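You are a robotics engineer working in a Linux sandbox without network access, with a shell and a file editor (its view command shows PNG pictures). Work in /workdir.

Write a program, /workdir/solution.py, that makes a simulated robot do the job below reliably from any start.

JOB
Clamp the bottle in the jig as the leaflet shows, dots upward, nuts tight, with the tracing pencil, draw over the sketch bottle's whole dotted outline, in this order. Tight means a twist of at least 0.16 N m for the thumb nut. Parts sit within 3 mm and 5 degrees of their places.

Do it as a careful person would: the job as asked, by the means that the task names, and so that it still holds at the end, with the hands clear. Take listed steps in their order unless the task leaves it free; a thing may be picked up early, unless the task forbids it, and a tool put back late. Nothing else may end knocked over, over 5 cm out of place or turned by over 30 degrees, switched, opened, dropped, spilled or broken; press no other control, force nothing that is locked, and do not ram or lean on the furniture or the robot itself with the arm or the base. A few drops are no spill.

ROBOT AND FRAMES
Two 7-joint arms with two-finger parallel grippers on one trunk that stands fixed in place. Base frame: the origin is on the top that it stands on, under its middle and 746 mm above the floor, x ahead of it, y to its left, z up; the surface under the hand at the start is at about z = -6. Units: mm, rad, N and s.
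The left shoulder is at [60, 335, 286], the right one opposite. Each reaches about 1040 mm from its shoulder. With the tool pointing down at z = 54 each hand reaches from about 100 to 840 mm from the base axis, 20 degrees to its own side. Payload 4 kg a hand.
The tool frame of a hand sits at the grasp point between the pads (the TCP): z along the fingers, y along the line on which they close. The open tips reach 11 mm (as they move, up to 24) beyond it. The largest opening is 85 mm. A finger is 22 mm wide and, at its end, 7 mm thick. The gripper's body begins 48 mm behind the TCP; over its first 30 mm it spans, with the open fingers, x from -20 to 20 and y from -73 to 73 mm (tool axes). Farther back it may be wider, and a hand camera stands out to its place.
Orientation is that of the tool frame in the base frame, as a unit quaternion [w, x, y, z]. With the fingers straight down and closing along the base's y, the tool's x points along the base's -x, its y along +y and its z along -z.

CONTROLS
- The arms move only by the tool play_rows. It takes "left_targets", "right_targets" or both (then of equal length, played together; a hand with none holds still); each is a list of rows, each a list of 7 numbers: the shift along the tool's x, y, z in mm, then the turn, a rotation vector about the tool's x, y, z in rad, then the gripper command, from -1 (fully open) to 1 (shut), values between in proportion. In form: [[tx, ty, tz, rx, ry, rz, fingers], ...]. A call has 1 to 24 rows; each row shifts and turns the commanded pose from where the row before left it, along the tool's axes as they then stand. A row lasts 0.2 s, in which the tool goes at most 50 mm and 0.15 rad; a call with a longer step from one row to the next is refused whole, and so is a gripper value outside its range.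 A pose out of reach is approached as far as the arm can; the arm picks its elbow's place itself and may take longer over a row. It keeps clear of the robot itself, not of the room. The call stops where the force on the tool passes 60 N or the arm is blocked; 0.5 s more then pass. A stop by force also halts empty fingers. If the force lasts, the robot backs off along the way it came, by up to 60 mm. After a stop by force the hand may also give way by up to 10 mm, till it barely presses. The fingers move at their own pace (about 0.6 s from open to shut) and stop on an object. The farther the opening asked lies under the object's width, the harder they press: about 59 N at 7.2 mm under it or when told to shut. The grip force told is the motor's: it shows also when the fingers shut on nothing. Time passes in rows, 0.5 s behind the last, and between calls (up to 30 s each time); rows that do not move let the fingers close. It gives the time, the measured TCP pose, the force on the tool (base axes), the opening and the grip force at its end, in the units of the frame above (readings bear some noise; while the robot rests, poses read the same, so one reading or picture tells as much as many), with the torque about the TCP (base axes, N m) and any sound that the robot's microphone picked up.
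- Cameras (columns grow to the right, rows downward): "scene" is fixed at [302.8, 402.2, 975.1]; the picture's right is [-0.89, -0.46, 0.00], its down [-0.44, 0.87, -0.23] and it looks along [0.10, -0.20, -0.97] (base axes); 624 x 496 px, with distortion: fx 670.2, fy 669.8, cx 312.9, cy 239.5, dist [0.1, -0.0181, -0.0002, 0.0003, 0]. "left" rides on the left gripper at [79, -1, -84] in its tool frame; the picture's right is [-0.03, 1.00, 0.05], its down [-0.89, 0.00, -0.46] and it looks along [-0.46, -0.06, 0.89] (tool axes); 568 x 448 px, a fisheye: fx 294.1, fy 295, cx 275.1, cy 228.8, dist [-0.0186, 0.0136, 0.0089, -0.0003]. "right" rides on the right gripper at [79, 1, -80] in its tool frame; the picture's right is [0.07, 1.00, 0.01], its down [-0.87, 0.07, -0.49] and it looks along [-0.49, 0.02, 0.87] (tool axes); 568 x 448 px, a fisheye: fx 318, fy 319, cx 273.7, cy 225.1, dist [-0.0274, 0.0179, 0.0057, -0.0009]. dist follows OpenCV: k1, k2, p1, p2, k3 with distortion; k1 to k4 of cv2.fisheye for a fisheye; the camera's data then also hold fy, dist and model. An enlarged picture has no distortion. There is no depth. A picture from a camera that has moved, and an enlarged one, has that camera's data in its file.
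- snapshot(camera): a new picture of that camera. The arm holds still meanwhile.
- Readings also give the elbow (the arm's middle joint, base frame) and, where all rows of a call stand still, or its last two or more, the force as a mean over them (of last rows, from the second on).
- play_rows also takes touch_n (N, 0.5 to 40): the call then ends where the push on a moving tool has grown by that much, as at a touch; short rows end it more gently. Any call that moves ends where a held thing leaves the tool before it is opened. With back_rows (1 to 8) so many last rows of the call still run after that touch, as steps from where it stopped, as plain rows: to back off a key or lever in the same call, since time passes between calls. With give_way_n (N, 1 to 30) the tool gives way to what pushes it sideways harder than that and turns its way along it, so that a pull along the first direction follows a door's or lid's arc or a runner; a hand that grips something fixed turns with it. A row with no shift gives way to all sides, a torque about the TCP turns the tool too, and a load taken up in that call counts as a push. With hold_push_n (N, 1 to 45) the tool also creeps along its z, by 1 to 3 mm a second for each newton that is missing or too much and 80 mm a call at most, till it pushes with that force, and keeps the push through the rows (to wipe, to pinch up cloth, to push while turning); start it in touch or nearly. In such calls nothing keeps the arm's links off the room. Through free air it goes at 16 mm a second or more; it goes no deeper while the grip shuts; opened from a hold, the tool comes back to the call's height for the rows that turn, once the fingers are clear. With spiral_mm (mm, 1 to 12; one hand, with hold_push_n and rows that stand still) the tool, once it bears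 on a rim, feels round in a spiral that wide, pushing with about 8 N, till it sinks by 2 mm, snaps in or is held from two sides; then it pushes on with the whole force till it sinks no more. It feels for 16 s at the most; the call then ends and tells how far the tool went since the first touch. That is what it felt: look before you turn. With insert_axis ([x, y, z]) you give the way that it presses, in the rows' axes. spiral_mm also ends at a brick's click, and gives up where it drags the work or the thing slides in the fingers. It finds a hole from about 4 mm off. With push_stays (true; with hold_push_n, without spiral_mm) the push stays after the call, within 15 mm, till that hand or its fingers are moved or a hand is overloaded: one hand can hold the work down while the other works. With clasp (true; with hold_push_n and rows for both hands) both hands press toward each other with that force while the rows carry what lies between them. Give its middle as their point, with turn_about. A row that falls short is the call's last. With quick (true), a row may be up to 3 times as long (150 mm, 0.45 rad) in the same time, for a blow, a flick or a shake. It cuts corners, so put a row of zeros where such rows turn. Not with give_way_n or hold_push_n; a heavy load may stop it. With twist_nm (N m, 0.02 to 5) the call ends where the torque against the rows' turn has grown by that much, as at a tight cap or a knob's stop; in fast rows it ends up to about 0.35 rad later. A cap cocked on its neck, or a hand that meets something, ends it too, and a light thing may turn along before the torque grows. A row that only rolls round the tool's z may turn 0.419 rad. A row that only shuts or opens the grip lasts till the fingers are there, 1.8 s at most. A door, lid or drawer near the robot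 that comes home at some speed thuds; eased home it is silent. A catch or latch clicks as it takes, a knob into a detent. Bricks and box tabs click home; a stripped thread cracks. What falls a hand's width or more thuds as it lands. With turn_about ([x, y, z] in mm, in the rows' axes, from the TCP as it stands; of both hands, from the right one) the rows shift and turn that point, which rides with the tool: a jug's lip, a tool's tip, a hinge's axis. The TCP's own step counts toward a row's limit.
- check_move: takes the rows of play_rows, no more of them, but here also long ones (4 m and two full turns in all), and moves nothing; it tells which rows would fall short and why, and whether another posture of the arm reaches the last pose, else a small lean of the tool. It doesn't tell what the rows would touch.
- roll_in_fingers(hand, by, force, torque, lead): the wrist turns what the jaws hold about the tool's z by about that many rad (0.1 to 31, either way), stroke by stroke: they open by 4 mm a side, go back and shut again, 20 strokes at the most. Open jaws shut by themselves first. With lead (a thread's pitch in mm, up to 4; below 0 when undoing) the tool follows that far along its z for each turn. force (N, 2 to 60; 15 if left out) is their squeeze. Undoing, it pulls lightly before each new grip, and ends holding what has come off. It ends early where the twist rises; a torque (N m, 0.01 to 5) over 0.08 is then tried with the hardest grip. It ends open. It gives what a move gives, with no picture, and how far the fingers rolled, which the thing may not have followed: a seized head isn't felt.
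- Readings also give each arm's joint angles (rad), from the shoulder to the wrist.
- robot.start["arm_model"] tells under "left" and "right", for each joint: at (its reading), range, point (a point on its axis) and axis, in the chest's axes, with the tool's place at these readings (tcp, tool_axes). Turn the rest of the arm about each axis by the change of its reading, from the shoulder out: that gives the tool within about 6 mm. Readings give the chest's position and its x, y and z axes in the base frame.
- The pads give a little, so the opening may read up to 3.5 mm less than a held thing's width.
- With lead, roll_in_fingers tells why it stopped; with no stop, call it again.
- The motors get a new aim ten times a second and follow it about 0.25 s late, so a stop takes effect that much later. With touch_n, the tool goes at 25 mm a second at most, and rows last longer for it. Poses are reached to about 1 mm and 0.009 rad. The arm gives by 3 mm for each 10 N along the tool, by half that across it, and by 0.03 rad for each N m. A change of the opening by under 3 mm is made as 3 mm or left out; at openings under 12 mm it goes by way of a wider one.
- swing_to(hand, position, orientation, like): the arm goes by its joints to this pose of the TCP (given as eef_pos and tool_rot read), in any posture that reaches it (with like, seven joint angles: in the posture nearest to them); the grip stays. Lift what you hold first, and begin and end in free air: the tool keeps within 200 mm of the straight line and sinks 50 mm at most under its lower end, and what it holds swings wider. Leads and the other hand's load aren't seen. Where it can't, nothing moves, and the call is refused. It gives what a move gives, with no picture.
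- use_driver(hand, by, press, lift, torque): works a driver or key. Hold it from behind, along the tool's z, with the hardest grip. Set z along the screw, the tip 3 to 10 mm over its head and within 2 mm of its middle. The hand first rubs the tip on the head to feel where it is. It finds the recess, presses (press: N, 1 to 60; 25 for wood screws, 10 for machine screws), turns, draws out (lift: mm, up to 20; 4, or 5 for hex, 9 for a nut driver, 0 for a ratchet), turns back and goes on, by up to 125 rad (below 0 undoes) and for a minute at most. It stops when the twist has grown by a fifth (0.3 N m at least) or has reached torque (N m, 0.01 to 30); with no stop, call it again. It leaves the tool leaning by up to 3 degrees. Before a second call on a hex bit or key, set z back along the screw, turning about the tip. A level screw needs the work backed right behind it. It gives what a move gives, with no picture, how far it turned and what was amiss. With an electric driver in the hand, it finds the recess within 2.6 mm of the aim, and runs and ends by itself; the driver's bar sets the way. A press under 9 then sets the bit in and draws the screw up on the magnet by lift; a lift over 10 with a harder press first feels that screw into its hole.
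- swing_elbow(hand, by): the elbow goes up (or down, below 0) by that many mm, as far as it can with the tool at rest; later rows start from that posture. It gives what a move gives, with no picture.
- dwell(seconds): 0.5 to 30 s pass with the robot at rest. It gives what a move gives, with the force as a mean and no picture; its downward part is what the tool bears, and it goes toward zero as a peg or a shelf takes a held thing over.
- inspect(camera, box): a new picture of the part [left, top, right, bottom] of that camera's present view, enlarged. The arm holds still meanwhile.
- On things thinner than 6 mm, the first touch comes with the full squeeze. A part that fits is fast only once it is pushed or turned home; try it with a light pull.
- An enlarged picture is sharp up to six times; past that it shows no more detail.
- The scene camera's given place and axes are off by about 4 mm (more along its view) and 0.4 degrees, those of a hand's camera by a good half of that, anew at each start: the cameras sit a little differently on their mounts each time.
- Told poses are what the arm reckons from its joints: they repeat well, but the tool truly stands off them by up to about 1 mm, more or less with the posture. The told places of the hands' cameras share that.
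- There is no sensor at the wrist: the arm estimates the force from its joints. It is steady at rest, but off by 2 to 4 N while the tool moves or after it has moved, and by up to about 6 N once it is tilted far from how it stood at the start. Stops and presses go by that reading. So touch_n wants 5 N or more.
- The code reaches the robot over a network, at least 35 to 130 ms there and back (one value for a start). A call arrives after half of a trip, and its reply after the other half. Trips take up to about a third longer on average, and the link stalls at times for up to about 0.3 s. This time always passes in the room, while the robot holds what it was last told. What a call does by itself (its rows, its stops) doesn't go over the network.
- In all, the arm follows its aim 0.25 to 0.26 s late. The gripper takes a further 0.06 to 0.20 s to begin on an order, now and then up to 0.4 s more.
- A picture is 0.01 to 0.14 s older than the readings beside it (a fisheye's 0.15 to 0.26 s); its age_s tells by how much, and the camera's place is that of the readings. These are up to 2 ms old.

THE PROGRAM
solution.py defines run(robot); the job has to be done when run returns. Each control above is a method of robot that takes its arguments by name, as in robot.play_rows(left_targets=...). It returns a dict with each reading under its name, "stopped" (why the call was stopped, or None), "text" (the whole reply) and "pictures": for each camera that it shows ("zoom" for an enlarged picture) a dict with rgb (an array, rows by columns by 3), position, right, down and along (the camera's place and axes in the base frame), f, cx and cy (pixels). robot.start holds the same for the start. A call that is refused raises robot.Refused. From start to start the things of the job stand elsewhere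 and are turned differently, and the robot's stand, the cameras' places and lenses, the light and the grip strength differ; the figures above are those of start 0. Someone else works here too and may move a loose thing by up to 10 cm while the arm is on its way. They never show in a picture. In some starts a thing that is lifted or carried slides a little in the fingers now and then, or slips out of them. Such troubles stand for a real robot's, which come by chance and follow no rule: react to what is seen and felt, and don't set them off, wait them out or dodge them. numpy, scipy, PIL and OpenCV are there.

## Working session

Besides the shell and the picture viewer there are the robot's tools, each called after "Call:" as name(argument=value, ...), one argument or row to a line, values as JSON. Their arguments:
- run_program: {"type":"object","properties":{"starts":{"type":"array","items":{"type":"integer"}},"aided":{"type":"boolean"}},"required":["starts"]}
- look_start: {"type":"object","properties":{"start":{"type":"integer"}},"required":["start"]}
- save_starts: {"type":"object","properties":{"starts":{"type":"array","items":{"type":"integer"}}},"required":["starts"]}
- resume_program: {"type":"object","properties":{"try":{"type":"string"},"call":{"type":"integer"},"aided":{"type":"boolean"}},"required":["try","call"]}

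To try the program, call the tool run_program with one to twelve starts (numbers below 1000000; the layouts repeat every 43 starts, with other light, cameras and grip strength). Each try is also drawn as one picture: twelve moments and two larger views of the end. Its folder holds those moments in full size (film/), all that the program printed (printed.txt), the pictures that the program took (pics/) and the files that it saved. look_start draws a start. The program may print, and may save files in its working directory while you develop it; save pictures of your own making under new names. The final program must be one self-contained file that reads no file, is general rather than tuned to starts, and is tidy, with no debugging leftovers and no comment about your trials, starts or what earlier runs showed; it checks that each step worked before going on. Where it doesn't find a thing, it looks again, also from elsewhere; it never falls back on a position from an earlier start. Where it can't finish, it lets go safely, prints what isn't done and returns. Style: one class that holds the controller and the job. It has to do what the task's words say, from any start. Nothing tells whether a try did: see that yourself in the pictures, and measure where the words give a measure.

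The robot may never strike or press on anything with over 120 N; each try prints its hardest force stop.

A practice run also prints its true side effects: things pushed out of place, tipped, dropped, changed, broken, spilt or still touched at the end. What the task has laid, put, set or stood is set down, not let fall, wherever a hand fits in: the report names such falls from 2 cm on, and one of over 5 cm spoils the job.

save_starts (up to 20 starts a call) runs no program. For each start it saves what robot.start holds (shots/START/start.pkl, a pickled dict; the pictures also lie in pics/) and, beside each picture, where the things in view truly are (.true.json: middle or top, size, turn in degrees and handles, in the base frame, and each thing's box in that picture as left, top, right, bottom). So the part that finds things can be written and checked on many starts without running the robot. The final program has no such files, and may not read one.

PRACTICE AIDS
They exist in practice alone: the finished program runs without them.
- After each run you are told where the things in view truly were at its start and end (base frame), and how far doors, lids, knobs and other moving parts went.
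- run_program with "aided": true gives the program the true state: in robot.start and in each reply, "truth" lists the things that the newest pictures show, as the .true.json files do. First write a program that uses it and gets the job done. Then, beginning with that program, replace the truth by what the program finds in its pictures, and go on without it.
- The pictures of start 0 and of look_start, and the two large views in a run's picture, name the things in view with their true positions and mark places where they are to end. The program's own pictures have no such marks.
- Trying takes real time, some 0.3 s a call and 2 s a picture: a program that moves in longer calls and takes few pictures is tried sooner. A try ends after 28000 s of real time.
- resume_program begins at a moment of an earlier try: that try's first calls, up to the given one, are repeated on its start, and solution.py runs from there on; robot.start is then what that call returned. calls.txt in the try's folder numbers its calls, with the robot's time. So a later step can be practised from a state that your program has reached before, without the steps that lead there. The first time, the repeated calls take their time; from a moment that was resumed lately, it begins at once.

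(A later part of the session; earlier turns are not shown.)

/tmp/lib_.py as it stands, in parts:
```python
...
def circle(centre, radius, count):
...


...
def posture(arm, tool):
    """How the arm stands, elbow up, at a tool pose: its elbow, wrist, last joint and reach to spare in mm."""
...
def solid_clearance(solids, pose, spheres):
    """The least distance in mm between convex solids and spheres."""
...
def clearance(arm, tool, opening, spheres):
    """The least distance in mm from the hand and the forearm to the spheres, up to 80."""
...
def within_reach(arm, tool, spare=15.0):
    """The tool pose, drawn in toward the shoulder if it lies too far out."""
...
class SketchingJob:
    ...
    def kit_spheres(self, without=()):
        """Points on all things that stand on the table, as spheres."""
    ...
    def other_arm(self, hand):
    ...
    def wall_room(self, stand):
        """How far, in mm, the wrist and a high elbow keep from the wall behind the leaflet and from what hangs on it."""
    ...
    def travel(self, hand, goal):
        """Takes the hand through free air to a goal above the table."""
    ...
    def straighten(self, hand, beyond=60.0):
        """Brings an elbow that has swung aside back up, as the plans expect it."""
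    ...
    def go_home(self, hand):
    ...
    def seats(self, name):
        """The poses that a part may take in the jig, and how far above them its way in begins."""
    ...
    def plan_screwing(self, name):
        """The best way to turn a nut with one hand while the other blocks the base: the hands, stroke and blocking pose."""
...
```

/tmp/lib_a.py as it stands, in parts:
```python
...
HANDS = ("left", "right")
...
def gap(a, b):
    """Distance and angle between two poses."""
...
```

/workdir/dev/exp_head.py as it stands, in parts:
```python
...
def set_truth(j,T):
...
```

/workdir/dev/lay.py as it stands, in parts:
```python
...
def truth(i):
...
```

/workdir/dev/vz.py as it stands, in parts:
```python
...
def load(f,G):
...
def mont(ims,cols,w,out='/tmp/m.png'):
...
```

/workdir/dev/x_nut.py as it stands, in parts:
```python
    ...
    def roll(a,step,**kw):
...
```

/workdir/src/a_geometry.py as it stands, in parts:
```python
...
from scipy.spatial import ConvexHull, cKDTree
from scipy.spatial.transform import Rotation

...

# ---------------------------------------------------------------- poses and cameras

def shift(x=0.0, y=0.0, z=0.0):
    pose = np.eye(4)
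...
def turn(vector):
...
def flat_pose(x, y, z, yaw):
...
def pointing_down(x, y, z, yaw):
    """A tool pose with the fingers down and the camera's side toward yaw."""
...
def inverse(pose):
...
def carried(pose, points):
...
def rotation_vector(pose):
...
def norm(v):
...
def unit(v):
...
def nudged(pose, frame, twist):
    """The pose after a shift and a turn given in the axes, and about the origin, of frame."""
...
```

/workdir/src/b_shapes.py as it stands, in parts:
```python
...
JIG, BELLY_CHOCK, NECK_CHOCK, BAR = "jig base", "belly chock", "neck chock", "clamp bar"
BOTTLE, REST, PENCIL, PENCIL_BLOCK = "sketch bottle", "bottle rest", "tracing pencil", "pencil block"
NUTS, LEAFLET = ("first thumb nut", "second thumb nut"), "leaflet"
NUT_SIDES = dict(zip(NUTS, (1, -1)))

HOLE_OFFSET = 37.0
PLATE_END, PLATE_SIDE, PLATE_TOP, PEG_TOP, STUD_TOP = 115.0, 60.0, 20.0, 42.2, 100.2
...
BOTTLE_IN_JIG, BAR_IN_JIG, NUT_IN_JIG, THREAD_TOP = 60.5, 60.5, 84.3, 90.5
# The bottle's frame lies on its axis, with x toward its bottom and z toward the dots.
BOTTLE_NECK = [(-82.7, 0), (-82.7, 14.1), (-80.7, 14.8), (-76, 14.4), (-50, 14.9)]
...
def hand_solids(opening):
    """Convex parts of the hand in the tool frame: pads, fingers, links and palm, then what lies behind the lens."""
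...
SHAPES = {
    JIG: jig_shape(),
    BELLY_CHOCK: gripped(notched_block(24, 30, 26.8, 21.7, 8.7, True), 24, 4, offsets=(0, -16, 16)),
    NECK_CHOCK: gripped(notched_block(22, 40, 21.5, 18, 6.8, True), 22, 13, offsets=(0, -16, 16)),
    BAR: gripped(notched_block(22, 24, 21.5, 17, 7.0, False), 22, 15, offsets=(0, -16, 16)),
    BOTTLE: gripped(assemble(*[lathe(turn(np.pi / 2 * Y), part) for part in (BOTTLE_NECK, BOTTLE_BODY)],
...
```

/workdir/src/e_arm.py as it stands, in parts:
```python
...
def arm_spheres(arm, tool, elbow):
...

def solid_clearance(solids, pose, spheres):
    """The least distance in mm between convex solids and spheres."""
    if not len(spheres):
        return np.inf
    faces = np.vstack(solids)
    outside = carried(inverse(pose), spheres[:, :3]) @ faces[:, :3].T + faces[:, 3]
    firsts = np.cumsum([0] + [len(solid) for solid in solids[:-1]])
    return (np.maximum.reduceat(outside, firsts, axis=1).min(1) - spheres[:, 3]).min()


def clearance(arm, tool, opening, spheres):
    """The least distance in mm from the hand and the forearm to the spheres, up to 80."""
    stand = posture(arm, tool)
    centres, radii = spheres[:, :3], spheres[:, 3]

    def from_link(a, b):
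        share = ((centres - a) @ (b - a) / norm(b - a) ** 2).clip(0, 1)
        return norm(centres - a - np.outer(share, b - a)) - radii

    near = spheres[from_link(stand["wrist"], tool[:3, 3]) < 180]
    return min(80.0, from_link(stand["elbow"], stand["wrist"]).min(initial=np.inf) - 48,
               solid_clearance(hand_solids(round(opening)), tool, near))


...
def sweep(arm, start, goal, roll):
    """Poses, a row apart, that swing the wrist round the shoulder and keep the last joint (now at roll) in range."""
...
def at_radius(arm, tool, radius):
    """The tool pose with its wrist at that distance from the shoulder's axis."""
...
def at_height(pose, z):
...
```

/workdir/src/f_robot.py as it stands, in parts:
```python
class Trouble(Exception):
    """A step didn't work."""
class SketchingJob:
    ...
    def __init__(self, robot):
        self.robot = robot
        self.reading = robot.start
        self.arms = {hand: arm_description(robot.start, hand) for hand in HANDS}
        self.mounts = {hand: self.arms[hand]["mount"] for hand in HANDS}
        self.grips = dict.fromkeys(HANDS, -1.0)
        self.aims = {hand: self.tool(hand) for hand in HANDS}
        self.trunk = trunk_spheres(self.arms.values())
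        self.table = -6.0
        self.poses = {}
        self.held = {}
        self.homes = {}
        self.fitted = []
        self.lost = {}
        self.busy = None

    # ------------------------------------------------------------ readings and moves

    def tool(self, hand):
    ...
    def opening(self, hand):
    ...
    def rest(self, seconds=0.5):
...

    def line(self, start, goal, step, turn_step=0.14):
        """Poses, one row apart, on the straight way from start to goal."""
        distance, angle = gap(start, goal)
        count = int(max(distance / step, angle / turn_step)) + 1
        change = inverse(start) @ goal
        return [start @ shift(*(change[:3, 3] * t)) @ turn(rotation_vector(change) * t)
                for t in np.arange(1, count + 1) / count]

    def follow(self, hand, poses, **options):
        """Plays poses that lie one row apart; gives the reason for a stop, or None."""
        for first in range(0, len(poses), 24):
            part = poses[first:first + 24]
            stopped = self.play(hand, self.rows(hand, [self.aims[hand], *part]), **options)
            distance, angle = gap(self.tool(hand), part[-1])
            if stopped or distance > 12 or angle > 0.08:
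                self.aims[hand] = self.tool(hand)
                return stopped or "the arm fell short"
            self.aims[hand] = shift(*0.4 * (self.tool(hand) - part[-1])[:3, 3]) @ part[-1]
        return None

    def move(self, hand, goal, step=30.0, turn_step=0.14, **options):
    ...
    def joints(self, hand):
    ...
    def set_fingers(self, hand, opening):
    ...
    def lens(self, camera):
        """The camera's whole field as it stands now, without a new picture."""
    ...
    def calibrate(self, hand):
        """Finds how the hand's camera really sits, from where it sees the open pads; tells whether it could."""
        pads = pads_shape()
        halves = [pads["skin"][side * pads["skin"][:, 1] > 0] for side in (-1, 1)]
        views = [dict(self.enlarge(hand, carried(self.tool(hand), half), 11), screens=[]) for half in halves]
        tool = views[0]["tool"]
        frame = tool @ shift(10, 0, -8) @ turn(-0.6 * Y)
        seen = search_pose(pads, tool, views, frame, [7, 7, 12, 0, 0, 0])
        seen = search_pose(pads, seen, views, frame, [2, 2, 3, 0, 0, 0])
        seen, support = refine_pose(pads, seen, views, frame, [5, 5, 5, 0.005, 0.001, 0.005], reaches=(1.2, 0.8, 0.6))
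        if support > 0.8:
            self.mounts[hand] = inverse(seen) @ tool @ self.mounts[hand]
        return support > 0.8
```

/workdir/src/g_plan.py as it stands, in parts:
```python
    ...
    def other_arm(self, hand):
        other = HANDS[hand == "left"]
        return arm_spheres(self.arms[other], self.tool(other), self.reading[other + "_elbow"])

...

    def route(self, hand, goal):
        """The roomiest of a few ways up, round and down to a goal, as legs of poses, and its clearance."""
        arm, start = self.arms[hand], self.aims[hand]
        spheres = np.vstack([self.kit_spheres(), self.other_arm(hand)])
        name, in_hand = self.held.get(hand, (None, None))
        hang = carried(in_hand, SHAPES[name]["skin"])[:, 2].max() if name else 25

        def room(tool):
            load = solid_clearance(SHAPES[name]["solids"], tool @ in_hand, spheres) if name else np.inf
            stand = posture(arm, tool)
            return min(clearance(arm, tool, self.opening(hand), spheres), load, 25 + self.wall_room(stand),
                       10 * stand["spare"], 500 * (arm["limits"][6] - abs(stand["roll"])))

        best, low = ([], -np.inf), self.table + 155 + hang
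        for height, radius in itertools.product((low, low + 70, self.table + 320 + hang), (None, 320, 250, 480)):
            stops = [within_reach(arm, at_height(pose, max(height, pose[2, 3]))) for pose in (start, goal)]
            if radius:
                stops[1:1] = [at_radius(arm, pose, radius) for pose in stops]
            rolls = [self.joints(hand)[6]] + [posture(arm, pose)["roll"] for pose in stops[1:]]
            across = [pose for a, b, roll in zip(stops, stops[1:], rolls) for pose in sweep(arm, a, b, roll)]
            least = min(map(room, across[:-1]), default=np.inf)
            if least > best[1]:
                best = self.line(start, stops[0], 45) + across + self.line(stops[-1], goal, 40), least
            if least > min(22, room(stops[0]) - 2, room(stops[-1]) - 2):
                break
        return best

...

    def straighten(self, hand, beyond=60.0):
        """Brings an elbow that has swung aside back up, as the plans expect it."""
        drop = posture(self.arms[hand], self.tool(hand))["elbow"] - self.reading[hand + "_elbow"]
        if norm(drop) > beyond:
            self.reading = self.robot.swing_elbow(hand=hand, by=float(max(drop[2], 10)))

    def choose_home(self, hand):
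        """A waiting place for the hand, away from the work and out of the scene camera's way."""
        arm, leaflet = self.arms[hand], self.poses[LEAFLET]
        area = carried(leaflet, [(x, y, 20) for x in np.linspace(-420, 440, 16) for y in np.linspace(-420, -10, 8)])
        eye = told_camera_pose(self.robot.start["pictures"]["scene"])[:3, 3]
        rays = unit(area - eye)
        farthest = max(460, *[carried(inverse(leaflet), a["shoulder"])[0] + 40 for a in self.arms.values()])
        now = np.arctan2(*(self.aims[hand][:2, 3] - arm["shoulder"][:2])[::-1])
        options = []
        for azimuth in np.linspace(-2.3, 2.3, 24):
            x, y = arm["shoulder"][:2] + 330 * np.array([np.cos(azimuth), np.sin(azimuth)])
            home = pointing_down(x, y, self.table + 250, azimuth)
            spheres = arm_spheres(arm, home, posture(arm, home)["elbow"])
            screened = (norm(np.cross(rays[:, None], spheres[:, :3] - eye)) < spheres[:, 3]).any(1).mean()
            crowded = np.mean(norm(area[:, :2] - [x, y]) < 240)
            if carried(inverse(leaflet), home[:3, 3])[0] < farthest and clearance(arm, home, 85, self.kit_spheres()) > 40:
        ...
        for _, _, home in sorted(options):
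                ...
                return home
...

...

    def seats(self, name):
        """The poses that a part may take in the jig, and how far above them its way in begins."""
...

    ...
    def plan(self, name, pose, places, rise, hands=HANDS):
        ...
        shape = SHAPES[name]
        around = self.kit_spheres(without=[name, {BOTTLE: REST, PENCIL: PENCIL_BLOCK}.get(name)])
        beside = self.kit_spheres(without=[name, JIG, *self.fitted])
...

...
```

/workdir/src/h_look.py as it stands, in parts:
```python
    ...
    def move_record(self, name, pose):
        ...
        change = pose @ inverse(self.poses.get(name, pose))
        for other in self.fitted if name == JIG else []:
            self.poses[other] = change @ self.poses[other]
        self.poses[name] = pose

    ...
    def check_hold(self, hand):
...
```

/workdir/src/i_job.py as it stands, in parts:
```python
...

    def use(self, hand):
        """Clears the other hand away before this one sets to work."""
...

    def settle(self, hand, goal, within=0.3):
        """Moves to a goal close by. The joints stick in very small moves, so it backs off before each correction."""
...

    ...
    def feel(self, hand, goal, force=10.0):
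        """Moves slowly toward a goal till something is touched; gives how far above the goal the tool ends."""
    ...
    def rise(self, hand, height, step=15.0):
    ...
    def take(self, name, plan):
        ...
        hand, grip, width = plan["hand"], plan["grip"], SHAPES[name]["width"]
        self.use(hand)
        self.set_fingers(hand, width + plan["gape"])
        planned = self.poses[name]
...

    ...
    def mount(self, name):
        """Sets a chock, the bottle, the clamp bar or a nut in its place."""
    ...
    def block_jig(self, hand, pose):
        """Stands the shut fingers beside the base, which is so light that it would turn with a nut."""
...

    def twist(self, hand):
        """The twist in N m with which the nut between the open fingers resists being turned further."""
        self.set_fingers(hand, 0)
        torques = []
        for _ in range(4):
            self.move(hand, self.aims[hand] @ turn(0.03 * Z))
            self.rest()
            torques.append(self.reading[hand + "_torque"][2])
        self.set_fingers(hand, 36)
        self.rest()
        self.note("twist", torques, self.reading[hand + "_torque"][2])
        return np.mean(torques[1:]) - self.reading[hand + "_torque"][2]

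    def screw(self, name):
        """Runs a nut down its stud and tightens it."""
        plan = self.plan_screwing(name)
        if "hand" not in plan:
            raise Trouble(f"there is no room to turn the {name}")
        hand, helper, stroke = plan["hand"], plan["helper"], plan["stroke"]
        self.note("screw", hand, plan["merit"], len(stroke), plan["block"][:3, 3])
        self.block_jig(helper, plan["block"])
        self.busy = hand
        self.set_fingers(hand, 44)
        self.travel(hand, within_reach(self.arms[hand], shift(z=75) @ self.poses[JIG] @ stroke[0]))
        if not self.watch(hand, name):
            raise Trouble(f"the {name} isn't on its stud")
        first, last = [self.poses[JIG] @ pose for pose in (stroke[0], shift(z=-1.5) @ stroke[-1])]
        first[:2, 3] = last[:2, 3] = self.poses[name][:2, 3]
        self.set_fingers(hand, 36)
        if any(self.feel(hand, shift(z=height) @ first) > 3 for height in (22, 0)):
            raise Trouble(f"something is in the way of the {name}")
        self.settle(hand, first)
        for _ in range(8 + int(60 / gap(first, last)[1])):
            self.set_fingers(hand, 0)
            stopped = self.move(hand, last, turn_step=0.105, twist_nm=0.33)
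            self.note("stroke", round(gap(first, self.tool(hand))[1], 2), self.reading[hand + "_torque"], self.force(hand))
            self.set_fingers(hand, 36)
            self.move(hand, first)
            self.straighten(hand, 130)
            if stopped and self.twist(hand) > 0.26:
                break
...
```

View /tmp/m.png

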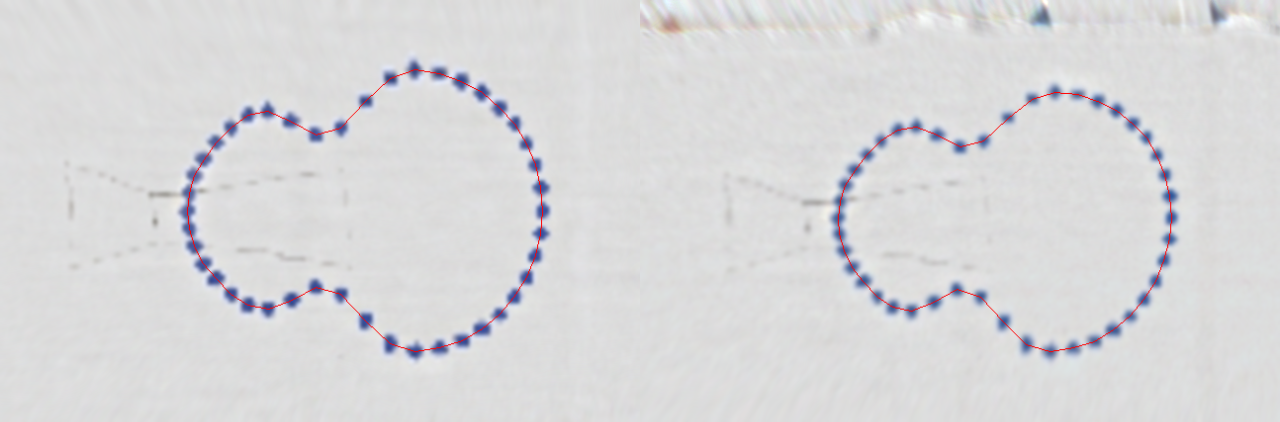

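```bash
cd /workdir && python3 - <<'E'
s=open('src/f_robot.py').read()
s=s.replace("support > 0.8","support > 0.45")
open('src/f_robot.py','w').write(s)
s=open('src/i_job.py').read()
a=s.index("    def twist(self, hand):")
s=s[:a]+'''    def twist(self, hand):
        """The last joint's angle, and the torque about the upright that the arm reads there."""
        return self.joints(hand)[6], self.reading[hand + "_torque"][2]

    def grip_nut(self, hand, name, first, opening):
        self.set_fingers(hand, 36)
        self.move(hand, first)
        self.straighten(hand, 130)
        self.set_fingers(hand, opening)
        if abs(self.opening(hand) - SHAPES[name]["width"]) > 2.5:
            raise Trouble(f"the {name} isn't between the fingers")

    def run_down(self, hand, name, first, last, angle):
        """Turns a loose nut by up to an angle, in strokes from the first pose to the last."""
        for _ in range(int(angle / gap(first, last)[1])):
            self.grip_nut(hand, name, first, 19)
            if self.move(hand, last, twist_nm=0.7):
                self.note("early stop")
                break

    def tighten(self, hand, name, first, last):
        """Turns a nut in small steps till it resists well over TIGHT; gives that twist.

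        The arm's torque reading depends on the wrist's angle, so a stroke with open fingers gives its zero.
        """
        steps = self.line(first, last, 30, 0.1)[:16]
        idle, twists = [], []
        self.set_fingers(hand, 36)
        for pose in [first, *steps]:
            self.move(hand, pose)
            idle.append(self.twist(hand))
        self.note("idle", np.array(idle).T)
        while len(twists) < 200:
            self.grip_nut(hand, name, first, 0)
            for pose in steps:
                self.move(hand, pose)
                angle, torque = self.twist(hand)
                twists.append(torque - np.interp(angle, *np.transpose(sorted(idle[1:]))))
                for count, share in ((4, 1.8), (12, 1.25)):
                    if len(twists) >= count and np.mean(twists[-count:]) > share * TIGHT:
                        self.note("twists", np.array(twists))
                        return np.mean(twists[-count:])
        self.note("twists", np.array(twists))
        raise Trouble(f"the {name} doesn't come tight")

    def screw(self, name):
        """Runs a nut down its stud and tightens it."""
        plan = self.plan_screwing(name)
        if "hand" not in plan:
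            raise Trouble(f"there is no room to turn the {name}")
        hand, helper, stroke = plan["hand"], plan["helper"], plan["stroke"]
        self.note("screw", hand, plan["merit"], len(stroke), plan["block"][:3, 3])
        self.block_jig(helper, plan["block"])
        self.busy = hand
        self.set_fingers(hand, 44)
        self.travel(hand, within_reach(self.arms[hand], shift(z=75) @ self.poses[JIG] @ stroke[0]))
        loose = self.nut_height(hand, name)
        first, last = [self.poses[JIG] @ pose for pose in (stroke[0], shift(z=-0.8) @ stroke[-1])]
        first[:2, 3] = last[:2, 3] = self.poses[name][:2, 3]
        self.set_fingers(hand, 36)
        if any(self.feel(hand, shift(z=height) @ first) > 3 for height in (22, 0)):
            raise Trouble(f"something is in the way of the {name}")
        self.settle(hand, first)
        self.run_down(hand, name, first, last, 2 * np.pi * (min(loose, THREAD_TOP - NUT_IN_JIG) - 0.7) / LEAD)
        twist = self.tighten(hand, name, first, last)
        self.set_fingers(hand, 44)
        self.rise(hand, 75)
        self.rest()
        self.note("tight", twist, self.nut_height(hand, name))
        self.go_home(hand)
        self.busy = helper
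        self.rise(helper, 100)
'''
open('src/i_job.py','w').write(s)
s=open('src/b_shapes.py').read()
s=s.replace("# The bottle's frame lies on its axis","LEAD, TIGHT = 1.0, 0.16\n# The bottle's frame lies on its axis")
open('src/b_shapes.py','w').write(s)
E
cat > dev/kin.py <<'E'
from offplan import *
import traceback
class Kin:
    """kinematic stand-in"""
    class Refused(Exception):pass
    def __init__(s,i):s.start=pickle.load(open(f'/workdir/shots/{i}/start.pkl','rb'));s.r={k:v for k,v in s.start.items() if k!='pictures'};s.r['stopped']=None;s.t=0;s.worst=(99,None)
    def play_rows(s,left_targets=None,right_targets=None,**kw):
        h='left' if left_targets else 'right';rows=left_targets or right_targets;j=s.j;T=j.aims[h];s.t+=.5+.2*len(rows)
        for r in rows:
            assert norm(np.array(r[:3]))<50.01 and norm(np.array(r[3:6]))<.1501
            T=T@shift(*r[:3])@turn(r[3:6]);p=posture(j.arms[h],T)
            if p['spare']<0 or abs(p['roll'])>j.arms[h]['limits'][6]:j.log.append('REACH(%s %.0f %.1f)'%(j.step,p['spare'],p['roll']))
            c=clearance(j.arms[h],T,j.opening(h),np.vstack([j.trunk,j.other_arm(h)]))
            if c<s.worst[0]:s.worst=(round(c),j.step)
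        s.r=dict(s.r);s.r[h+'_eef_pos']=T[:3,3];s.r[h+'_tool_rot']=np.roll(Rotation.from_matrix(T[:3,:3]).as_quat(),1);s.r[h+'_elbow']=p['elbow'];s.r[h+'_joint angles']=[0]*6+[p['roll']]
        o=(1-r[6])*42.5;near=[j.held[h][0]] if h in j.held else [n for n,P in j.poses.items() if 'grips' in SHAPES[n] and min(norm((P@g)[:3,3]-T[:3,3]) for _,g in SHAPES[n]['grips'])<8]
        s.r[h+'_opening']=max([o]+[SHAPES[n]['width'] for n in near]);return s.r
    def dwell(s,seconds):s.t+=seconds;return s.r
    def check_move(s,**k):return {'text':'ok'}
    def swing_elbow(s,hand,by):
        s.r=dict(s.r);s.r[hand+'_elbow']=posture(s.j.arms[hand],s.j.tool(hand))['elbow'];return s.r
class Blind(SketchingJob):
    def note(s,*a):
        if a[0]=='relay':s.log.append('relay')
    def sight(s,*a,**k):return True
    def fit_in_hand(s,h):pass
    def nut_height(s,h,n):return 0
    def tighten(s,h,n,a,b):s.move(h,b)
    def trace(s,h,*a):pass
def one(a):
    i,seed=a;t=time.time();R=Kin(i);j=R.j=Blind(R);j.reading=R.r;j.log=[];set_truth(j,lay.truth(i));rng=np.random.default_rng(seed*100+i)
    if LEAFLET not in j.poses:j.poses[LEAFLET]=LEAF17
    if seed:
        for n in rng.permutation([JIG,JIG,BELLY_CHOCK,NECK_CHOCK,BAR,*NUTS,BOTTLE,PENCIL])[:3]:
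            grp={BOTTLE:[BOTTLE,REST],PENCIL:[PENCIL,PENCIL_BLOCK]}.get(n,[n])
            if any(g not in j.poses for g in grp):continue
            for _ in range(30):
                D=shift(*unit(rng.normal(size=2))*rng.uniform(30,100));S=j.kit_spheres(grp);S=S[S[:,2]<150]
                P=np.vstack([carried(D@j.poses[g],SHAPES[g]['skin']) for g in grp])
                if (cKDTree(P[:,:2]).query(S[:,:2])[0]-S[:,3]).min()>15 and norm(j.poses[JIG][:2,3]-(D@j.poses[n])[:2,3])>110*(n!=JIG):
                    for g in grp:j.poses[g]=D@j.poses[g]
                    break
    try:
        j.step='home'
        for h in HANDS:j.go_home(h)
        for n in(BELLY_CHOCK,NECK_CHOCK,BOTTLE,BAR,*NUTS):
            j.step=n
            if n in j.poses:j.mount(n)
            else:j.poses[n]=j.seats(n)[0][0];j.fitted.append(n)
        for n in NUTS:j.step='screw '+n;j.screw(n)
        j.step='draw'
        if hasattr(j,'draw') and PENCIL in j.poses:j.draw()
    except Trouble as e:
        j.log.append(f'FAIL {j.step}: {e} @'+'>'.join(f.name for f in traceback.extract_tb(e.__traceback__)[1:]))
        pickle.dump({k:v for k,v in vars(j).items() if k!='robot'},open(f'/tmp/fail{i}_{seed}.pkl','wb'))
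    log=list(dict.fromkeys(j.log))
    return f'{i}/{seed} sim {R.t:.0f} cpu {time.time()-t:.0f} worst {R.worst} '+' '.join(log[:2]+log[2:][-1:]),bool(log) or R.worst[0]<3
LEAF17=flat_pose(-330,0,-6,np.pi/2)
if __name__=='__main__':
    from multiprocessing import Pool
    seed=int(sys.argv[1]);ids=list(map(int,sys.argv[2:]))
    with Pool(2) as p:
        for s,bad in p.imap(one,[(i,seed) for i in ids or range(43)]):
            if bad or ids:print(s,flush=True)
E
cd dev; python3 - <<'E'
import lay
for t in lay.truth(17):print(t['name'],t['centre'],t['yaw'])
E
export OMP_NUM_THREADS=1; time python3 kin.py 0
```

```text
jig base [162.0, 84.0, 43.0] 87.0
belly chock [271.0, -85.0, 8.0] 0.0
neck chock [277.0, 151.0, 13.0] -1.0
sketch bottle [219.0, 311.0, 32.0] 100.0
clamp bar [64.0, -232.0, 5.0] -59.0
thumb nut [160.0, -71.0, 0.0] -7.0
thumb nut [61.0, -60.0, 0.0] -176.0
tracing pencil [47.0, 171.0, 61.0] -151.0
bottle rest [210.0, 309.0, 10.0] 10.0
pencil block [47.0, 171.0, 16.0] 69.0
0/0 sim 282 cpu 2 worst (-19, 'screw first thumb nut') 
1/0 sim 103 cpu 1 worst (12, 'neck chock') REACH(home 220 3.1) FAIL sketch bottle: there is no clear way for the left hand @mount>fetch>take>travel
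2/0 sim 273 cpu 2 worst (-14, 'clamp bar') FAIL screw first thumb nut: there is no clear way for the left hand @screw>travel
4/0 sim 150 cpu 2 worst (41, 'clamp bar') FAIL first thumb nut: the first thumb nut is out of reach @mount>fetch
5/0 sim 155 cpu 1 worst (-7, 'clamp bar') FAIL clamp bar: there is no clear way for the left hand @mount>bring_over>travel
6/0 sim 162 cpu 1 worst (10, 'sketch bottle') REACH(first thumb nut 170 3.1) FAIL first thumb nut: there is no clear way for the right hand @mount>fetch>take>travel
8/0 sim 192 cpu 1 worst (14, 'first thumb nut') FAIL second thumb nut: there is no clear way for the right hand @mount>fetch>take>travel
9/0 sim 96 cpu 0 worst (-1, 'neck chock') FAIL sketch bottle: there is no clear way for the left hand @mount>fetch>take>travel
10/0 sim 10 cpu 1 worst (80, 'home') FAIL belly chock: there is no clear way for the right hand @mount>fetch>take>travel
11/0 sim 5 cpu 0 worst (80, 'home') FAIL belly chock: there is no clear way for the left hand @mount>fetch>take>travel
12/0 sim 251 cpu 1 worst (3, 'first thumb nut') FAIL screw first thumb nut: there is no clear way for the right hand @screw>travel
13/0 sim 127 cpu 1 worst (18, 'sketch bottle') FAIL clamp bar: the clamp bar is out of reach @mount>fetch
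14/0 sim 267 cpu 1 worst (-25, 'screw first thumb nut') FAIL screw first thumb nut: there is no clear way for the right hand @screw>travel
15/0 sim 295 cpu 3 worst (0, 'screw first thumb nut') FAIL screw second thumb nut: there is no clear way for the left hand @screw>block_jig>travel
17/0 sim 117 cpu 1 worst (5, 'sketch bottle') FAIL clamp bar: there is no clear way for the left hand @mount>fetch>take>travel
18/0 sim 91 cpu 0 worst (9, 'belly chock') FAIL sketch bottle: there is no clear way for the left hand @mount>fetch>take>travel
19/0 sim 118 cpu 1 worst (27, 'belly chock') FAIL clamp bar: there is no clear way for the right hand @mount>fetch>take>travel
20/0 sim 110 cpu 1 worst (9, 'belly chock') FAIL sketch bottle: there is no clear way for the left hand @mount>bring_over>travel
21/0 sim 36 cpu 1 worst (10, 'belly chock') FAIL belly chock: there is no clear way for the right hand @mount>bring_over>travel
22/0 sim 121 cpu 1 worst (73, 'sketch bottle') FAIL clamp bar: there is no clear way for the right hand @mount>fetch>take>travel
23/0 sim 130 cpu 1 worst (-6, 'sketch bottle') FAIL sketch bottle: there is no clear way for the left hand @mount>bring_over>travel
24/0 sim 148 cpu 1 worst (26, 'clamp bar') FAIL first thumb nut: there is no clear way for the right hand @mount>fetch>take>travel
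25/0 sim 45 cpu 1 worst (63, 'belly chock') FAIL neck chock: there is no clear way for the right hand @mount>fetch>take>travel
26/0 sim 89 cpu 1 worst (28, 'neck chock') FAIL sketch bottle: there is no clear way for the left hand @mount>fetch>take>travel
27/0 sim 280 cpu 1 worst (-9, 'screw second thumb nut') 
28/0 sim 228 cpu 1 worst (27, 'sketch bottle') FAIL screw first thumb nut: there is no clear way for the right hand @screw>travel
29/0 sim 6 cpu 0 worst (80, 'home') REACH(home 221 -3.1) FAIL belly chock: there is no clear way for the left hand @mount>fetch>take>travel
30/0 sim 202 cpu 2 worst (9, 'belly chock') FAIL second thumb nut: there is no clear way for the right hand @mount>fetch>take>travel
31/0 sim 307 cpu 7 worst (6, 'screw first thumb nut') FAIL screw second thumb nut: there is no clear way for the right hand @screw>travel
32/0 sim 376 cpu 2 worst (-22, 'screw first thumb nut') 
33/0 sim 300 cpu 2 worst (-8, 'neck chock') 
34/0 sim 319 cpu 3 worst (0, 'screw first thumb nut') 
35/0 sim 10 cpu 0 worst (80, 'home') FAIL belly chock: there is no clear way for the right hand @mount>fetch>take>travel
36/0 sim 287 cpu 3 worst (8, 'clamp bar') FAIL screw second thumb nut: there is no clear way for the right hand @screw>travel
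38/0 sim 249 cpu 4 worst (-6, 'neck chock') FAIL screw first thumb nut: there is no clear way for the left hand @screw>travel
39/0 sim 254 cpu 3 worst (11, 'clamp bar') FAIL screw first thumb nut: there is no clear way for the left hand @screw>travel
40/0 sim 150 cpu 1 worst (13, 'belly chock') FAIL first thumb nut: there is no clear way for the right hand @mount>fetch>take>travel
41/0 sim 329 cpu 14 worst (1, 'belly chock') 
42/0 sim 350 cpu 3 worst (0, 'neck chock') 
real	0m48.458s
user	1m25.166s
sys	0m1.039s
```

```bash
cd /workdir/dev && cat > t.py <<'E'
from kin import *
import kin
old=Blind.route
def route(s,h,goal):
    r=old(s,h,goal)
    if r[1]<3 and s.step!='home':
        arm=s.arms[h];name,ih=s.held.get(h,(None,None));rows=[]
        for k,T in enumerate(r[0]):
            st=posture(arm,T);o=s.opening(h);K=s.kit_spheres()[len(s.trunk):]
            rows.append([clearance(arm,T,o,s.trunk),clearance(arm,T,o,K),clearance(arm,T,o,s.other_arm(h)),solid_clearance(SHAPES[name]['solids'],T@ih,np.vstack([s.kit_spheres(),s.other_arm(h)])) if name else 99,25+s.wall_room(st),10*st['spare'],500*(arm['limits'][6]-abs(st['roll']))])
        rows=np.array(rows);print('   ',len(rows),[(n,int(rows[:,k].argmin()),round(rows[:,k].min())) for k,n in enumerate('trunk kit arm load wall spare roll'.split()) if rows[:,k].min()<3],s.aims[h][:3,3].round(),goal[:3,3].round())
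    return r
Blind.route=route
for i in (1,2,5,6,8,9,10,11,12,14,15,18,19,20,21,22,23,24,25,26,28,30,35):print(one((i,0))[0][:5],end='')
E
python3 t.py
```

```text
    29 [('arm', 21, -7)] [ 169. -108.  131.] [ 280. -329.  122.]
1/0 s    32 [('arm', 31, -56)] [ 18. 657. 244.] [ 171. -151.  181.]
2/0 s    10 [('arm', 2, -11)] [ 193. -341.   84.] [ 281. -167.  213.]
5/0 s    32 [('kit', 10, -22), ('wall', 0, -141), ('roll', 0, -19)] [ 552. -298.  253.] [114. 167. 112.]
6/0 s    15 [('arm', 12, -101)] [ 450. -247.  198.] [300. 138. 111.]
8/0 s    19 [('arm', 16, -80)] [142. -60. 136.] [ 382. -337.  126.]
9/0 s    38 [('arm', 33, -56)] [ 148. -648.  242.] [286.  76. 107.]
10/0     22 [('kit', 1, -3), ('wall', 0, -22)] [543. -13. 321.] [367. -96. 110.]
11/0     17 [('arm', 14, -95)] [ 350. -172.  241.] [251. 311. 178.]
12/0     14 [('arm', 0, -24)] [148. -12. 245.] [480.  34. 182.]
14/0     11 [('trunk', 9, -12)] [ 99. 134. 124.] [ 99. 135. 135.]
15/0     15 [('arm', 12, -23)] [385. 310. 134.] [146.  12. 125.]
18/0     19 [('arm', 17, -36)] [ 277. -368.  147.] [135.   6. 123.]
19/0     15 [('arm', 6, 2)] [ 234. -361.   84.] [ 197. -166.  165.]
20/0     38 [('arm', 6, -1)] [193. 328.  68.] [203.  -9. 153.]
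21/0     11 [('arm', 8, -54)] [ 318. -331.  143.] [301. -58. 118.]
22/0     17 [('arm', 2, -6)] [ 334. -323.   85.] [ 214. -154.  157.]
23/0     22 [('arm', 21, -64)] [ 309. -126.  176.] [296.  73. 107.]
24/0     35 [('arm', 29, -53)] [ 392. -177.  123.] [331. -26. 114.]
25/0     28 [('arm', 21, 1)] [202. -92. 130.] [ 210. -394.  122.]
26/0     16 [('arm', 14, -33)] [ 312. -117.  244.] [231. 240. 181.]
28/0     28 [('arm', 24, -60)] [  83. -659.  250.] [247.  33. 114.]
30/0     27 [('arm', 24, -49)] [ 148. -648.  246.] [122. -29. 111.]
35/0 
```

```bash
cd /workdir && python3 - <<'E'
s=open('src/g_plan.py').read()
a=s.index("    def route(self, hand, goal):");b=s.index("    def straighten(")
s=s[:a]+'''    def route(self, hand, goal, spheres):
        """Poses, one row apart, on a way to a goal that keeps well clear of the spheres; None if there is no way."""
        arm, start = self.arms[hand], self.aims[hand]
        name, in_hand = self.held.get(hand, (None, None))
        hang = carried(in_hand, SHAPES[name]["skin"])[:, 2].max() if name else 25

        def rooms(tool):
            load = solid_clearance(SHAPES[name]["solids"], tool @ in_hand, spheres) if name else 80
            stand = posture(arm, tool)
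            return np.array([clearance(arm, tool, self.opening(hand), spheres), load, 25 + self.wall_room(stand),
                             10 * stand["spare"], 500 * (arm["limits"][6] - abs(stand["roll"]))])

        ends = [(start, rooms(start) - 2), (goal, rooms(goal) - 2)]
        least, best, best_lack = np.minimum(ends[0][1], 0.4), None, np.inf
        for way in ways(arm, start, goal, self.joints(hand)[6], self.table + 155 + hang):
            lack = 0
            for tool in way[::-3] + way[-2::-3] + way[-3::-3]:
                wanted = np.minimum(*[room + 0.15 * gap(end, tool)[0] for end, room in ends]).clip(None, 22)
                room = rooms(tool)
                lack = max(lack, *(wanted - room)) if (room >= least).all() else np.inf
                if lack >= best_lack:
                    break
            else:
                best, best_lack = way, lack
            if best_lack < 1:
                break
        return best

    def travel(self, hand, goal):
        """Takes the hand through free air to a goal above the table; the other arm makes way if it is free to."""
        distance, angle = gap(self.aims[hand], goal)
        if distance < 15 and angle < 0.15:
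            way = self.line(self.aims[hand], goal, 30)
        else:
            way = self.route(hand, goal, self.kit_spheres())
            if way and other(hand) != self.helper:
                self.make_way(other(hand), swept(self.arms[hand], [self.aims[hand], *way[::2], goal, shift(z=-90) @ goal]))
            way = way and self.route(hand, goal, np.vstack([self.kit_spheres(), self.other_arm(hand)]))
        if not way:
            raise Trouble(f"there is no clear way for the {hand} hand")
        self.drive(hand, way)

    def drive(self, hand, way):
        for first in range(0, len(way), 12):
            stopped = self.follow(hand, way[first:first + 12])
            self.straighten(hand)
            self.check_hold(hand)
            if stopped:
                raise Trouble(f"the {hand} hand was stopped on its way")

'''+s[b:]
a=s.index("    def choose_home(");b=s.index("    def seats(")
s=s[:a]+'''    def waiting_places(self, hand):
        """Poses in which the hand can wait, each with a cost for how much of the work it crowds or hides."""
        arm, leaflet = self.arms[hand], self.poses[LEAFLET]
        area = carried(leaflet, [(x, y, 20) for x in np.linspace(-420, 440, 16) for y in np.linspace(-420, -10, 8)])
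        eye = self.lens("scene")["pose"][:3, 3]
        rays = unit(area - eye)
        farthest = max(460, *[carried(inverse(leaflet), a["shoulder"])[0] + 40 for a in self.arms.values()])
        for azimuth, (radius, height) in itertools.product(np.linspace(-2.3, 2.3, 24), ((300, 250), (280, 470))):
            x, y = arm["shoulder"][:2] + radius * np.array([np.cos(azimuth), np.sin(azimuth)])
            place = pointing_down(x, y, self.table + height, azimuth)
            if carried(inverse(leaflet), place[:3, 3])[0] < farthest and self.wall_room(posture(arm, place)) > 0:
                spheres = swept(arm, [place])
                hides = (norm(np.cross(rays[:, None], spheres[:, :3] - eye)) < spheres[:, 3]).any(1).mean()
                yield hides + 2 * np.mean(norm(area[:, :2] - [x, y]) < 240) - abs(y) / 1500 + height / 2000, place

    def make_way(self, hand, needed, room=40.0):
        """Takes the hand to a waiting place, unless it is well clear of the spheres that the other arm needs."""
        arm, now = self.arms[hand], self.tool(hand)
        if spheres_gap(arm_spheres(arm, now, self.reading[hand + "_elbow"]), needed) >= room:
            return
        options = [(cost + 0.1 * max(0, room + 15 - spheres_gap(swept(arm, [place]), needed)) + gap(now, place)[0] / 8000, place)
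                   for cost, place in self.waiting_places(hand)]
        around = np.vstack([self.kit_spheres(), self.other_arm(hand)])
        for _, place in sorted(options, key=lambda option: option[0])[:12]:
            if gap(now, place)[0] < 20:
                return
            way = clearance(arm, place, 85, around) > 30 and self.route(hand, place, around)
            if way:
                self.drive(hand, way)
                return

'''+s[b:]
s=s.replace('''        other = HANDS[hand == "left"]
        return arm_spheres(self.arms[other], self.tool(other), self.reading[other + "_elbow"])''','''        return arm_spheres(self.arms[other(hand)], self.tool(other(hand)), self.reading[other(hand) + "_elbow"])''')
open('src/g_plan.py','w').write(s)

s=open('src/e_arm.py').read()
s=s.replace('''def solid_clearance(''','''def swept(arm, tools):
    """Spheres that hold the arm at all of the tool poses."""
    return np.vstack([arm_spheres(arm, tool, posture(arm, tool)["elbow"]) for tool in tools])


def spheres_gap(some, others):
    return (cdist(some[:, :3], others[:, :3]) - some[:, 3:] - others[:, 3]).min()


def solid_clearance(''')
s=s.replace('''    return min(80.0, from_link(stand["elbow"], stand["wrist"]).min(initial=np.inf) - 48,
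               solid_clearance(hand_solids(round(opening)), tool, near))''','''    links = [from_link(stand["elbow"], end).min() for end in (stand["wrist"], 0.6 * arm["shoulder"] + 0.4 * stand["elbow"])]
    return min(80.0, min(links) - 48, solid_clearance(hand_solids(round(opening)), tool, near))''')
s+='''

def straight(start, goal, step, turn_step=0.14):
    """Poses, one row apart, on the straight way from start to goal."""
    distance, angle = gap(start, goal)
    count = int(max(distance / step, angle / turn_step)) + 1
    change = inverse(start) @ goal
    return [start @ shift(*(change[:3, 3] * t)) @ turn(rotation_vector(change) * t) for t in np.arange(1, count + 1) / count]


def ways(arm, start, goal, roll, low, count=120):
    """Ways up to a height of low or more, round the shoulder and down to a goal: the plain ones, then roundabout ones."""
    def raised(pose, height):
        return within_reach(arm, at_height(pose, max(height, pose[2, 3])))

    def through(stops):
        rolls = [roll] + [posture(arm, pose)["roll"] for pose in stops[1:]]
        across = [pose for a, b, at in zip(stops, stops[1:], rolls) for pose in sweep(arm, a, b, at)]
        return straight(start, stops[0], 45) + across + straight(stops[-1], goal, 40)

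    for height in (low, low + 70, low + 165):
        yield through([raised(start, height), raised(goal, height)])
    chance = np.random.default_rng(0)
    for _ in range(count):
        first, last = [raised(pose, low + chance.uniform(-100, 200)) for pose in (start, goal)]
        detours = []
        for pose in (first, last):
            pose = nudged(raised(pose, low + chance.uniform(0, 200)), shift(*arm["shoulder"]), [0] * 5 + [chance.normal(0, 0.3)])
            detours.append(within_reach(arm, at_radius(arm, pose @ turn(chance.normal(0, 0.6) * Z), chance.uniform(230, 600))))
        yield through([first, *[pose for pose in detours if chance.random() < 0.6], last])
'''
open('src/e_arm.py','w').write(s)

s=open('src/a_geometry.py').read()
s=s.replace("from scipy.spatial.transform","from scipy.spatial.distance import cdist\nfrom scipy.spatial.transform")
s=s.replace('''# ---------------------------------------------------------------- poses and cameras

''','''def other(hand):
    return HANDS[hand == "left"]


# ---------------------------------------------------------------- poses and cameras

''')
open('src/a_geometry.py','w').write(s)
s=open('src/f_robot.py').read()
a=s.index("    def line(");b=s.index("    def follow(")
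s=s[:a]+s[b:]
s=s.replace("        self.homes = {}\n","").replace("        self.busy = None\n","        self.busy = None\n        self.helper = None\n")
open('src/f_robot.py','w').write(s)
s=open('src/h_look.py').read()
s=s.replace('''        for other in self.fitted if name == JIG else []:
            self.poses[other] = change @ self.poses[other]''','''        for part in self.fitted if name == JIG else [] if name in self.fitted or name not in HOLDERS else [HOLDERS[name]]:
            self.poses[part] = change @ self.poses[part]''')
open('src/h_look.py','w').write(s)
s=open('src/b_shapes.py').read()
s=s.replace("NUT_SIDES = dict(zip(NUTS, (1, -1)))\n","NUT_SIDES = dict(zip(NUTS, (1, -1)))\nHOLDERS = {BOTTLE: REST, PENCIL: PENCIL_BLOCK}\n")
open('src/b_shapes.py','w').write(s)
s=open('src/i_job.py').read()
a=s.index("    def use(");b=s.index("    def settle(")
s=s[:a]+s[b:]
s=s.replace("        self.use(hand)\n        self.set_fingers(hand, width","        self.busy = hand\n        self.set_fingers(hand, width").replace("        self.use(hand)\n","")
s=s.replace('''        self.busy = hand
        self.set_fingers(hand, 44)''','''        self.busy, self.helper = hand, helper
        self.set_fingers(hand, 44)''')
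s=s.replace('''        self.go_home(hand)
        self.busy = helper
        self.rise(helper, 100)''','''        self.make_way(hand, swept(self.arms[helper], [shift(z=z) @ self.aims[helper] for z in (50, 100)]), 5)
        self.rise(helper, 100)
        self.helper = None''')
open('src/i_job.py','w').write(s)
E
sed -i 's/self\.line(/straight(/g; s/{BOTTLE: REST, PENCIL: PENCIL_BLOCK}.get/HOLDERS.get/' src/[f-i]*.py
sed -i '/for h in HANDS:j.go_home(h)/d' dev/kin.py dev/x_job.py
cd dev; export OMP_NUM_THREADS=1; time python3 kin.py 0
```

```text
0/0 sim 223 cpu 3 worst (20, 'sketch bottle') FAIL screw first thumb nut: there is no clear way for the right hand @screw>travel
1/0 sim 101 cpu 2 worst (23, 'belly chock') REACH(belly chock 220 3.1) FAIL sketch bottle: there is no clear way for the left hand @mount>fetch>take>travel
4/0 sim 50 cpu 10 worst (48, 'belly chock') FAIL neck chock: there is no clear way for the right hand @mount>bring_over>travel
5/0 sim 232 cpu 10 worst (2, 'clamp bar') FAIL screw first thumb nut: there is no clear way for the right hand @screw>travel
6/0 sim 335 cpu 10 worst (10, 'sketch bottle') REACH(sketch bottle 170 3.1)
8/0 sim 187 cpu 7 worst (27, 'clamp bar') FAIL second thumb nut: there is no clear way for the right hand @mount>fetch>take>travel
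9/0 sim 99 cpu 3 worst (19, 'neck chock') FAIL sketch bottle: there is no clear way for the left hand @mount>fetch>take>travel
10/0 sim 5 cpu 3 worst (65, 'belly chock') FAIL belly chock: there is no clear way for the right hand @mount>fetch>take>travel
11/0 sim 307 cpu 2 worst (-5, 'belly chock') 
12/0 sim 237 cpu 17 worst (16, 'second thumb nut') FAIL screw first thumb nut: there is no room to turn the first thumb nut @screw
13/0 sim 125 cpu 1 worst (18, 'sketch bottle') FAIL clamp bar: the clamp bar is out of reach @mount>fetch
15/0 sim 240 cpu 5 worst (5, 'second thumb nut') FAIL screw first thumb nut: there is no clear way for the left hand @screw>block_jig>travel
17/0 sim 113 cpu 4 worst (21, 'sketch bottle') FAIL clamp bar: there is no clear way for the left hand @mount>fetch>take>travel
23/0 sim 314 cpu 12 worst (4, 'sketch bottle') FAIL screw second thumb nut: there is no clear way for the right hand @screw>travel
24/0 sim 141 cpu 11 worst (26, 'clamp bar') FAIL first thumb nut: there is no clear way for the right hand @mount>fetch>take>travel
26/0 sim 321 cpu 9 worst (7, 'sketch bottle') FAIL screw second thumb nut: there is no clear way for the right hand @screw>travel
27/0 sim 270 cpu 2 worst (-9, 'screw second thumb nut') 
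28/0 sim 224 cpu 2 worst (25, 'sketch bottle') FAIL screw first thumb nut: there is no clear way for the right hand @screw>travel
29/0 sim 93 cpu 5 worst (11, 'neck chock') REACH(neck chock 221 -3.1) FAIL sketch bottle: there is no clear way for the right hand @mount>bring_over>travel
30/0 sim 256 cpu 16 worst (12, 'first thumb nut') FAIL screw first thumb nut: there is no clear way for the left hand @screw>travel
31/0 sim 276 cpu 8 worst (1, 'first thumb nut') FAIL screw second thumb nut: there is no room to turn the second thumb nut @screw
32/0 sim 296 cpu 8 worst (14, 'sketch bottle') FAIL screw first thumb nut: there is no clear way for the left hand @screw>travel
34/0 sim 220 cpu 4 worst (14, 'belly chock') FAIL screw first thumb nut: there is no clear way for the left hand @screw>block_jig>travel
36/0 sim 251 cpu 17 worst (8, 'neck chock') FAIL screw second thumb nut: there is no room to turn the second thumb nut @screw
38/0 sim 314 cpu 14 worst (-2, 'neck chock') 
40/0 sim 305 cpu 7 worst (-5, 'belly chock') 
42/0 sim 345 cpu 15 worst (-6, 'belly chock') 
real	3m9.041s
user	6m0.545s
sys	0m5.110s
```

```bash
cd /workdir/dev && python3 - <<'E'
s=open('kin.py').read()
s=s.replace("    def trace(s,h,*a):pass\n","    def trace(s,h,*a):pass\n    def travel(s,h,g):s.last=h,g;super().travel(h,g)\n")
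open('kin.py','w').write(s)
E
cat > top.py <<'E'
from kin import *
# top.py seed layouts : top view of failures
def draw(i,seed):
    msg=one((i,seed))[0];print(msg)
    j=Blind.__new__(Blind);vars(j).update(pickle.load(open(f'/tmp/fail{i}_{seed}.pkl','rb')));j.robot=Kin(i)
    im=np.full((400,560,3),255,np.uint8);P=lambda p:(int(280-p[1]*.35),int(290-p[0]*.35))
    for s in j.kit_spheres():cv2.circle(im,P(s),int(s[3]*.35),(120,120,120))
    h,g=j.last;arm=j.arms[h]
    for S,c in((j.other_arm(h),(255,0,0)),(swept(arm,[j.aims[h]]),(0,170,0)),(swept(arm,[g]),(0,0,255))):
        for s in S[::2]:cv2.circle(im,P(s),int(s[3]*.35),c)
    for _,p in j.waiting_places(other(h)):cv2.circle(im,P(p[:3,3]),2,(255,0,255),-1)
    print('  goal: trunk %.0f kit %.0f arm %.0f'%tuple(clearance(arm,g,j.opening(h),S) for S in(j.trunk,j.kit_spheres()[len(j.trunk):],j.other_arm(h))),'alone',bool(j.route(h,g,j.kit_spheres())))
    cv2.putText(im,f'{i} {j.step}',(5,15),0,.5,(0,0,0));return im
from multiprocessing import Pool
with Pool(2) as p:mont(p.starmap(draw,[(int(i),int(sys.argv[1])) for i in sys.argv[2:]]),3,480)
E
export OMP_NUM_THREADS=1; python3 top.py 0 0 1 4 5 8 9 10 12 15 23 28 36 | cut -c1-110
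```

```text
4/0 sim 50 cpu 10 worst (48, 'belly chock') FAIL neck chock: there is no clear way for the right hand @mount>b
  goal: trunk 68 kit 80 arm -78 alone True
5/0 sim 232 cpu 10 worst (2, 'clamp bar') FAIL screw first thumb nut: there is no clear way for the right hand
  goal: trunk 68 kit 60 arm 6 alone True
15/0 sim 240 cpu 6 worst (5, 'second thumb nut') FAIL screw first thumb nut: there is no clear way for the lef
  goal: trunk 3 kit 68 arm 45 alone False
23/0 sim 314 cpu 13 worst (4, 'sketch bottle') FAIL screw second thumb nut: there is no clear way for the righ
  goal: trunk 35 kit 60 arm 12 alone True
0/0 sim 223 cpu 3 worst (20, 'sketch bottle') FAIL screw first thumb nut: there is no clear way for the right 
  goal: trunk 68 kit 60 arm -6 alone True
1/0 sim 101 cpu 1 worst (23, 'belly chock') REACH(belly chock 220 3.1) FAIL sketch bottle: there is no clear w
  goal: trunk 43 kit 48 arm -6 alone True
8/0 sim 187 cpu 7 worst (27, 'clamp bar') FAIL second thumb nut: there is no clear way for the right hand @mou
  goal: trunk 68 kit 21 arm -18 alone True
9/0 sim 99 cpu 3 worst (19, 'neck chock') FAIL sketch bottle: there is no clear way for the left hand @mount>f
  goal: trunk 68 kit 47 arm -33 alone True
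10/0 sim 5 cpu 3 worst (65, 'belly chock') FAIL belly chock: there is no clear way for the right hand @mount>f
  goal: trunk 68 kit 28 arm -32 alone True
12/0 sim 237 cpu 17 worst (16, 'second thumb nut') FAIL screw first thumb nut: there is no room to turn the fi
  goal: trunk 68 kit 74 arm 61 alone True
28/0 sim 224 cpu 2 worst (25, 'sketch bottle') FAIL screw first thumb nut: there is no clear way for the right
  goal: trunk 36 kit 60 arm -4 alone True
36/0 sim 251 cpu 18 worst (8, 'neck chock') FAIL screw second thumb nut: there is no room to turn the second t
  goal: trunk 68 kit 60 arm 67 alone True
```

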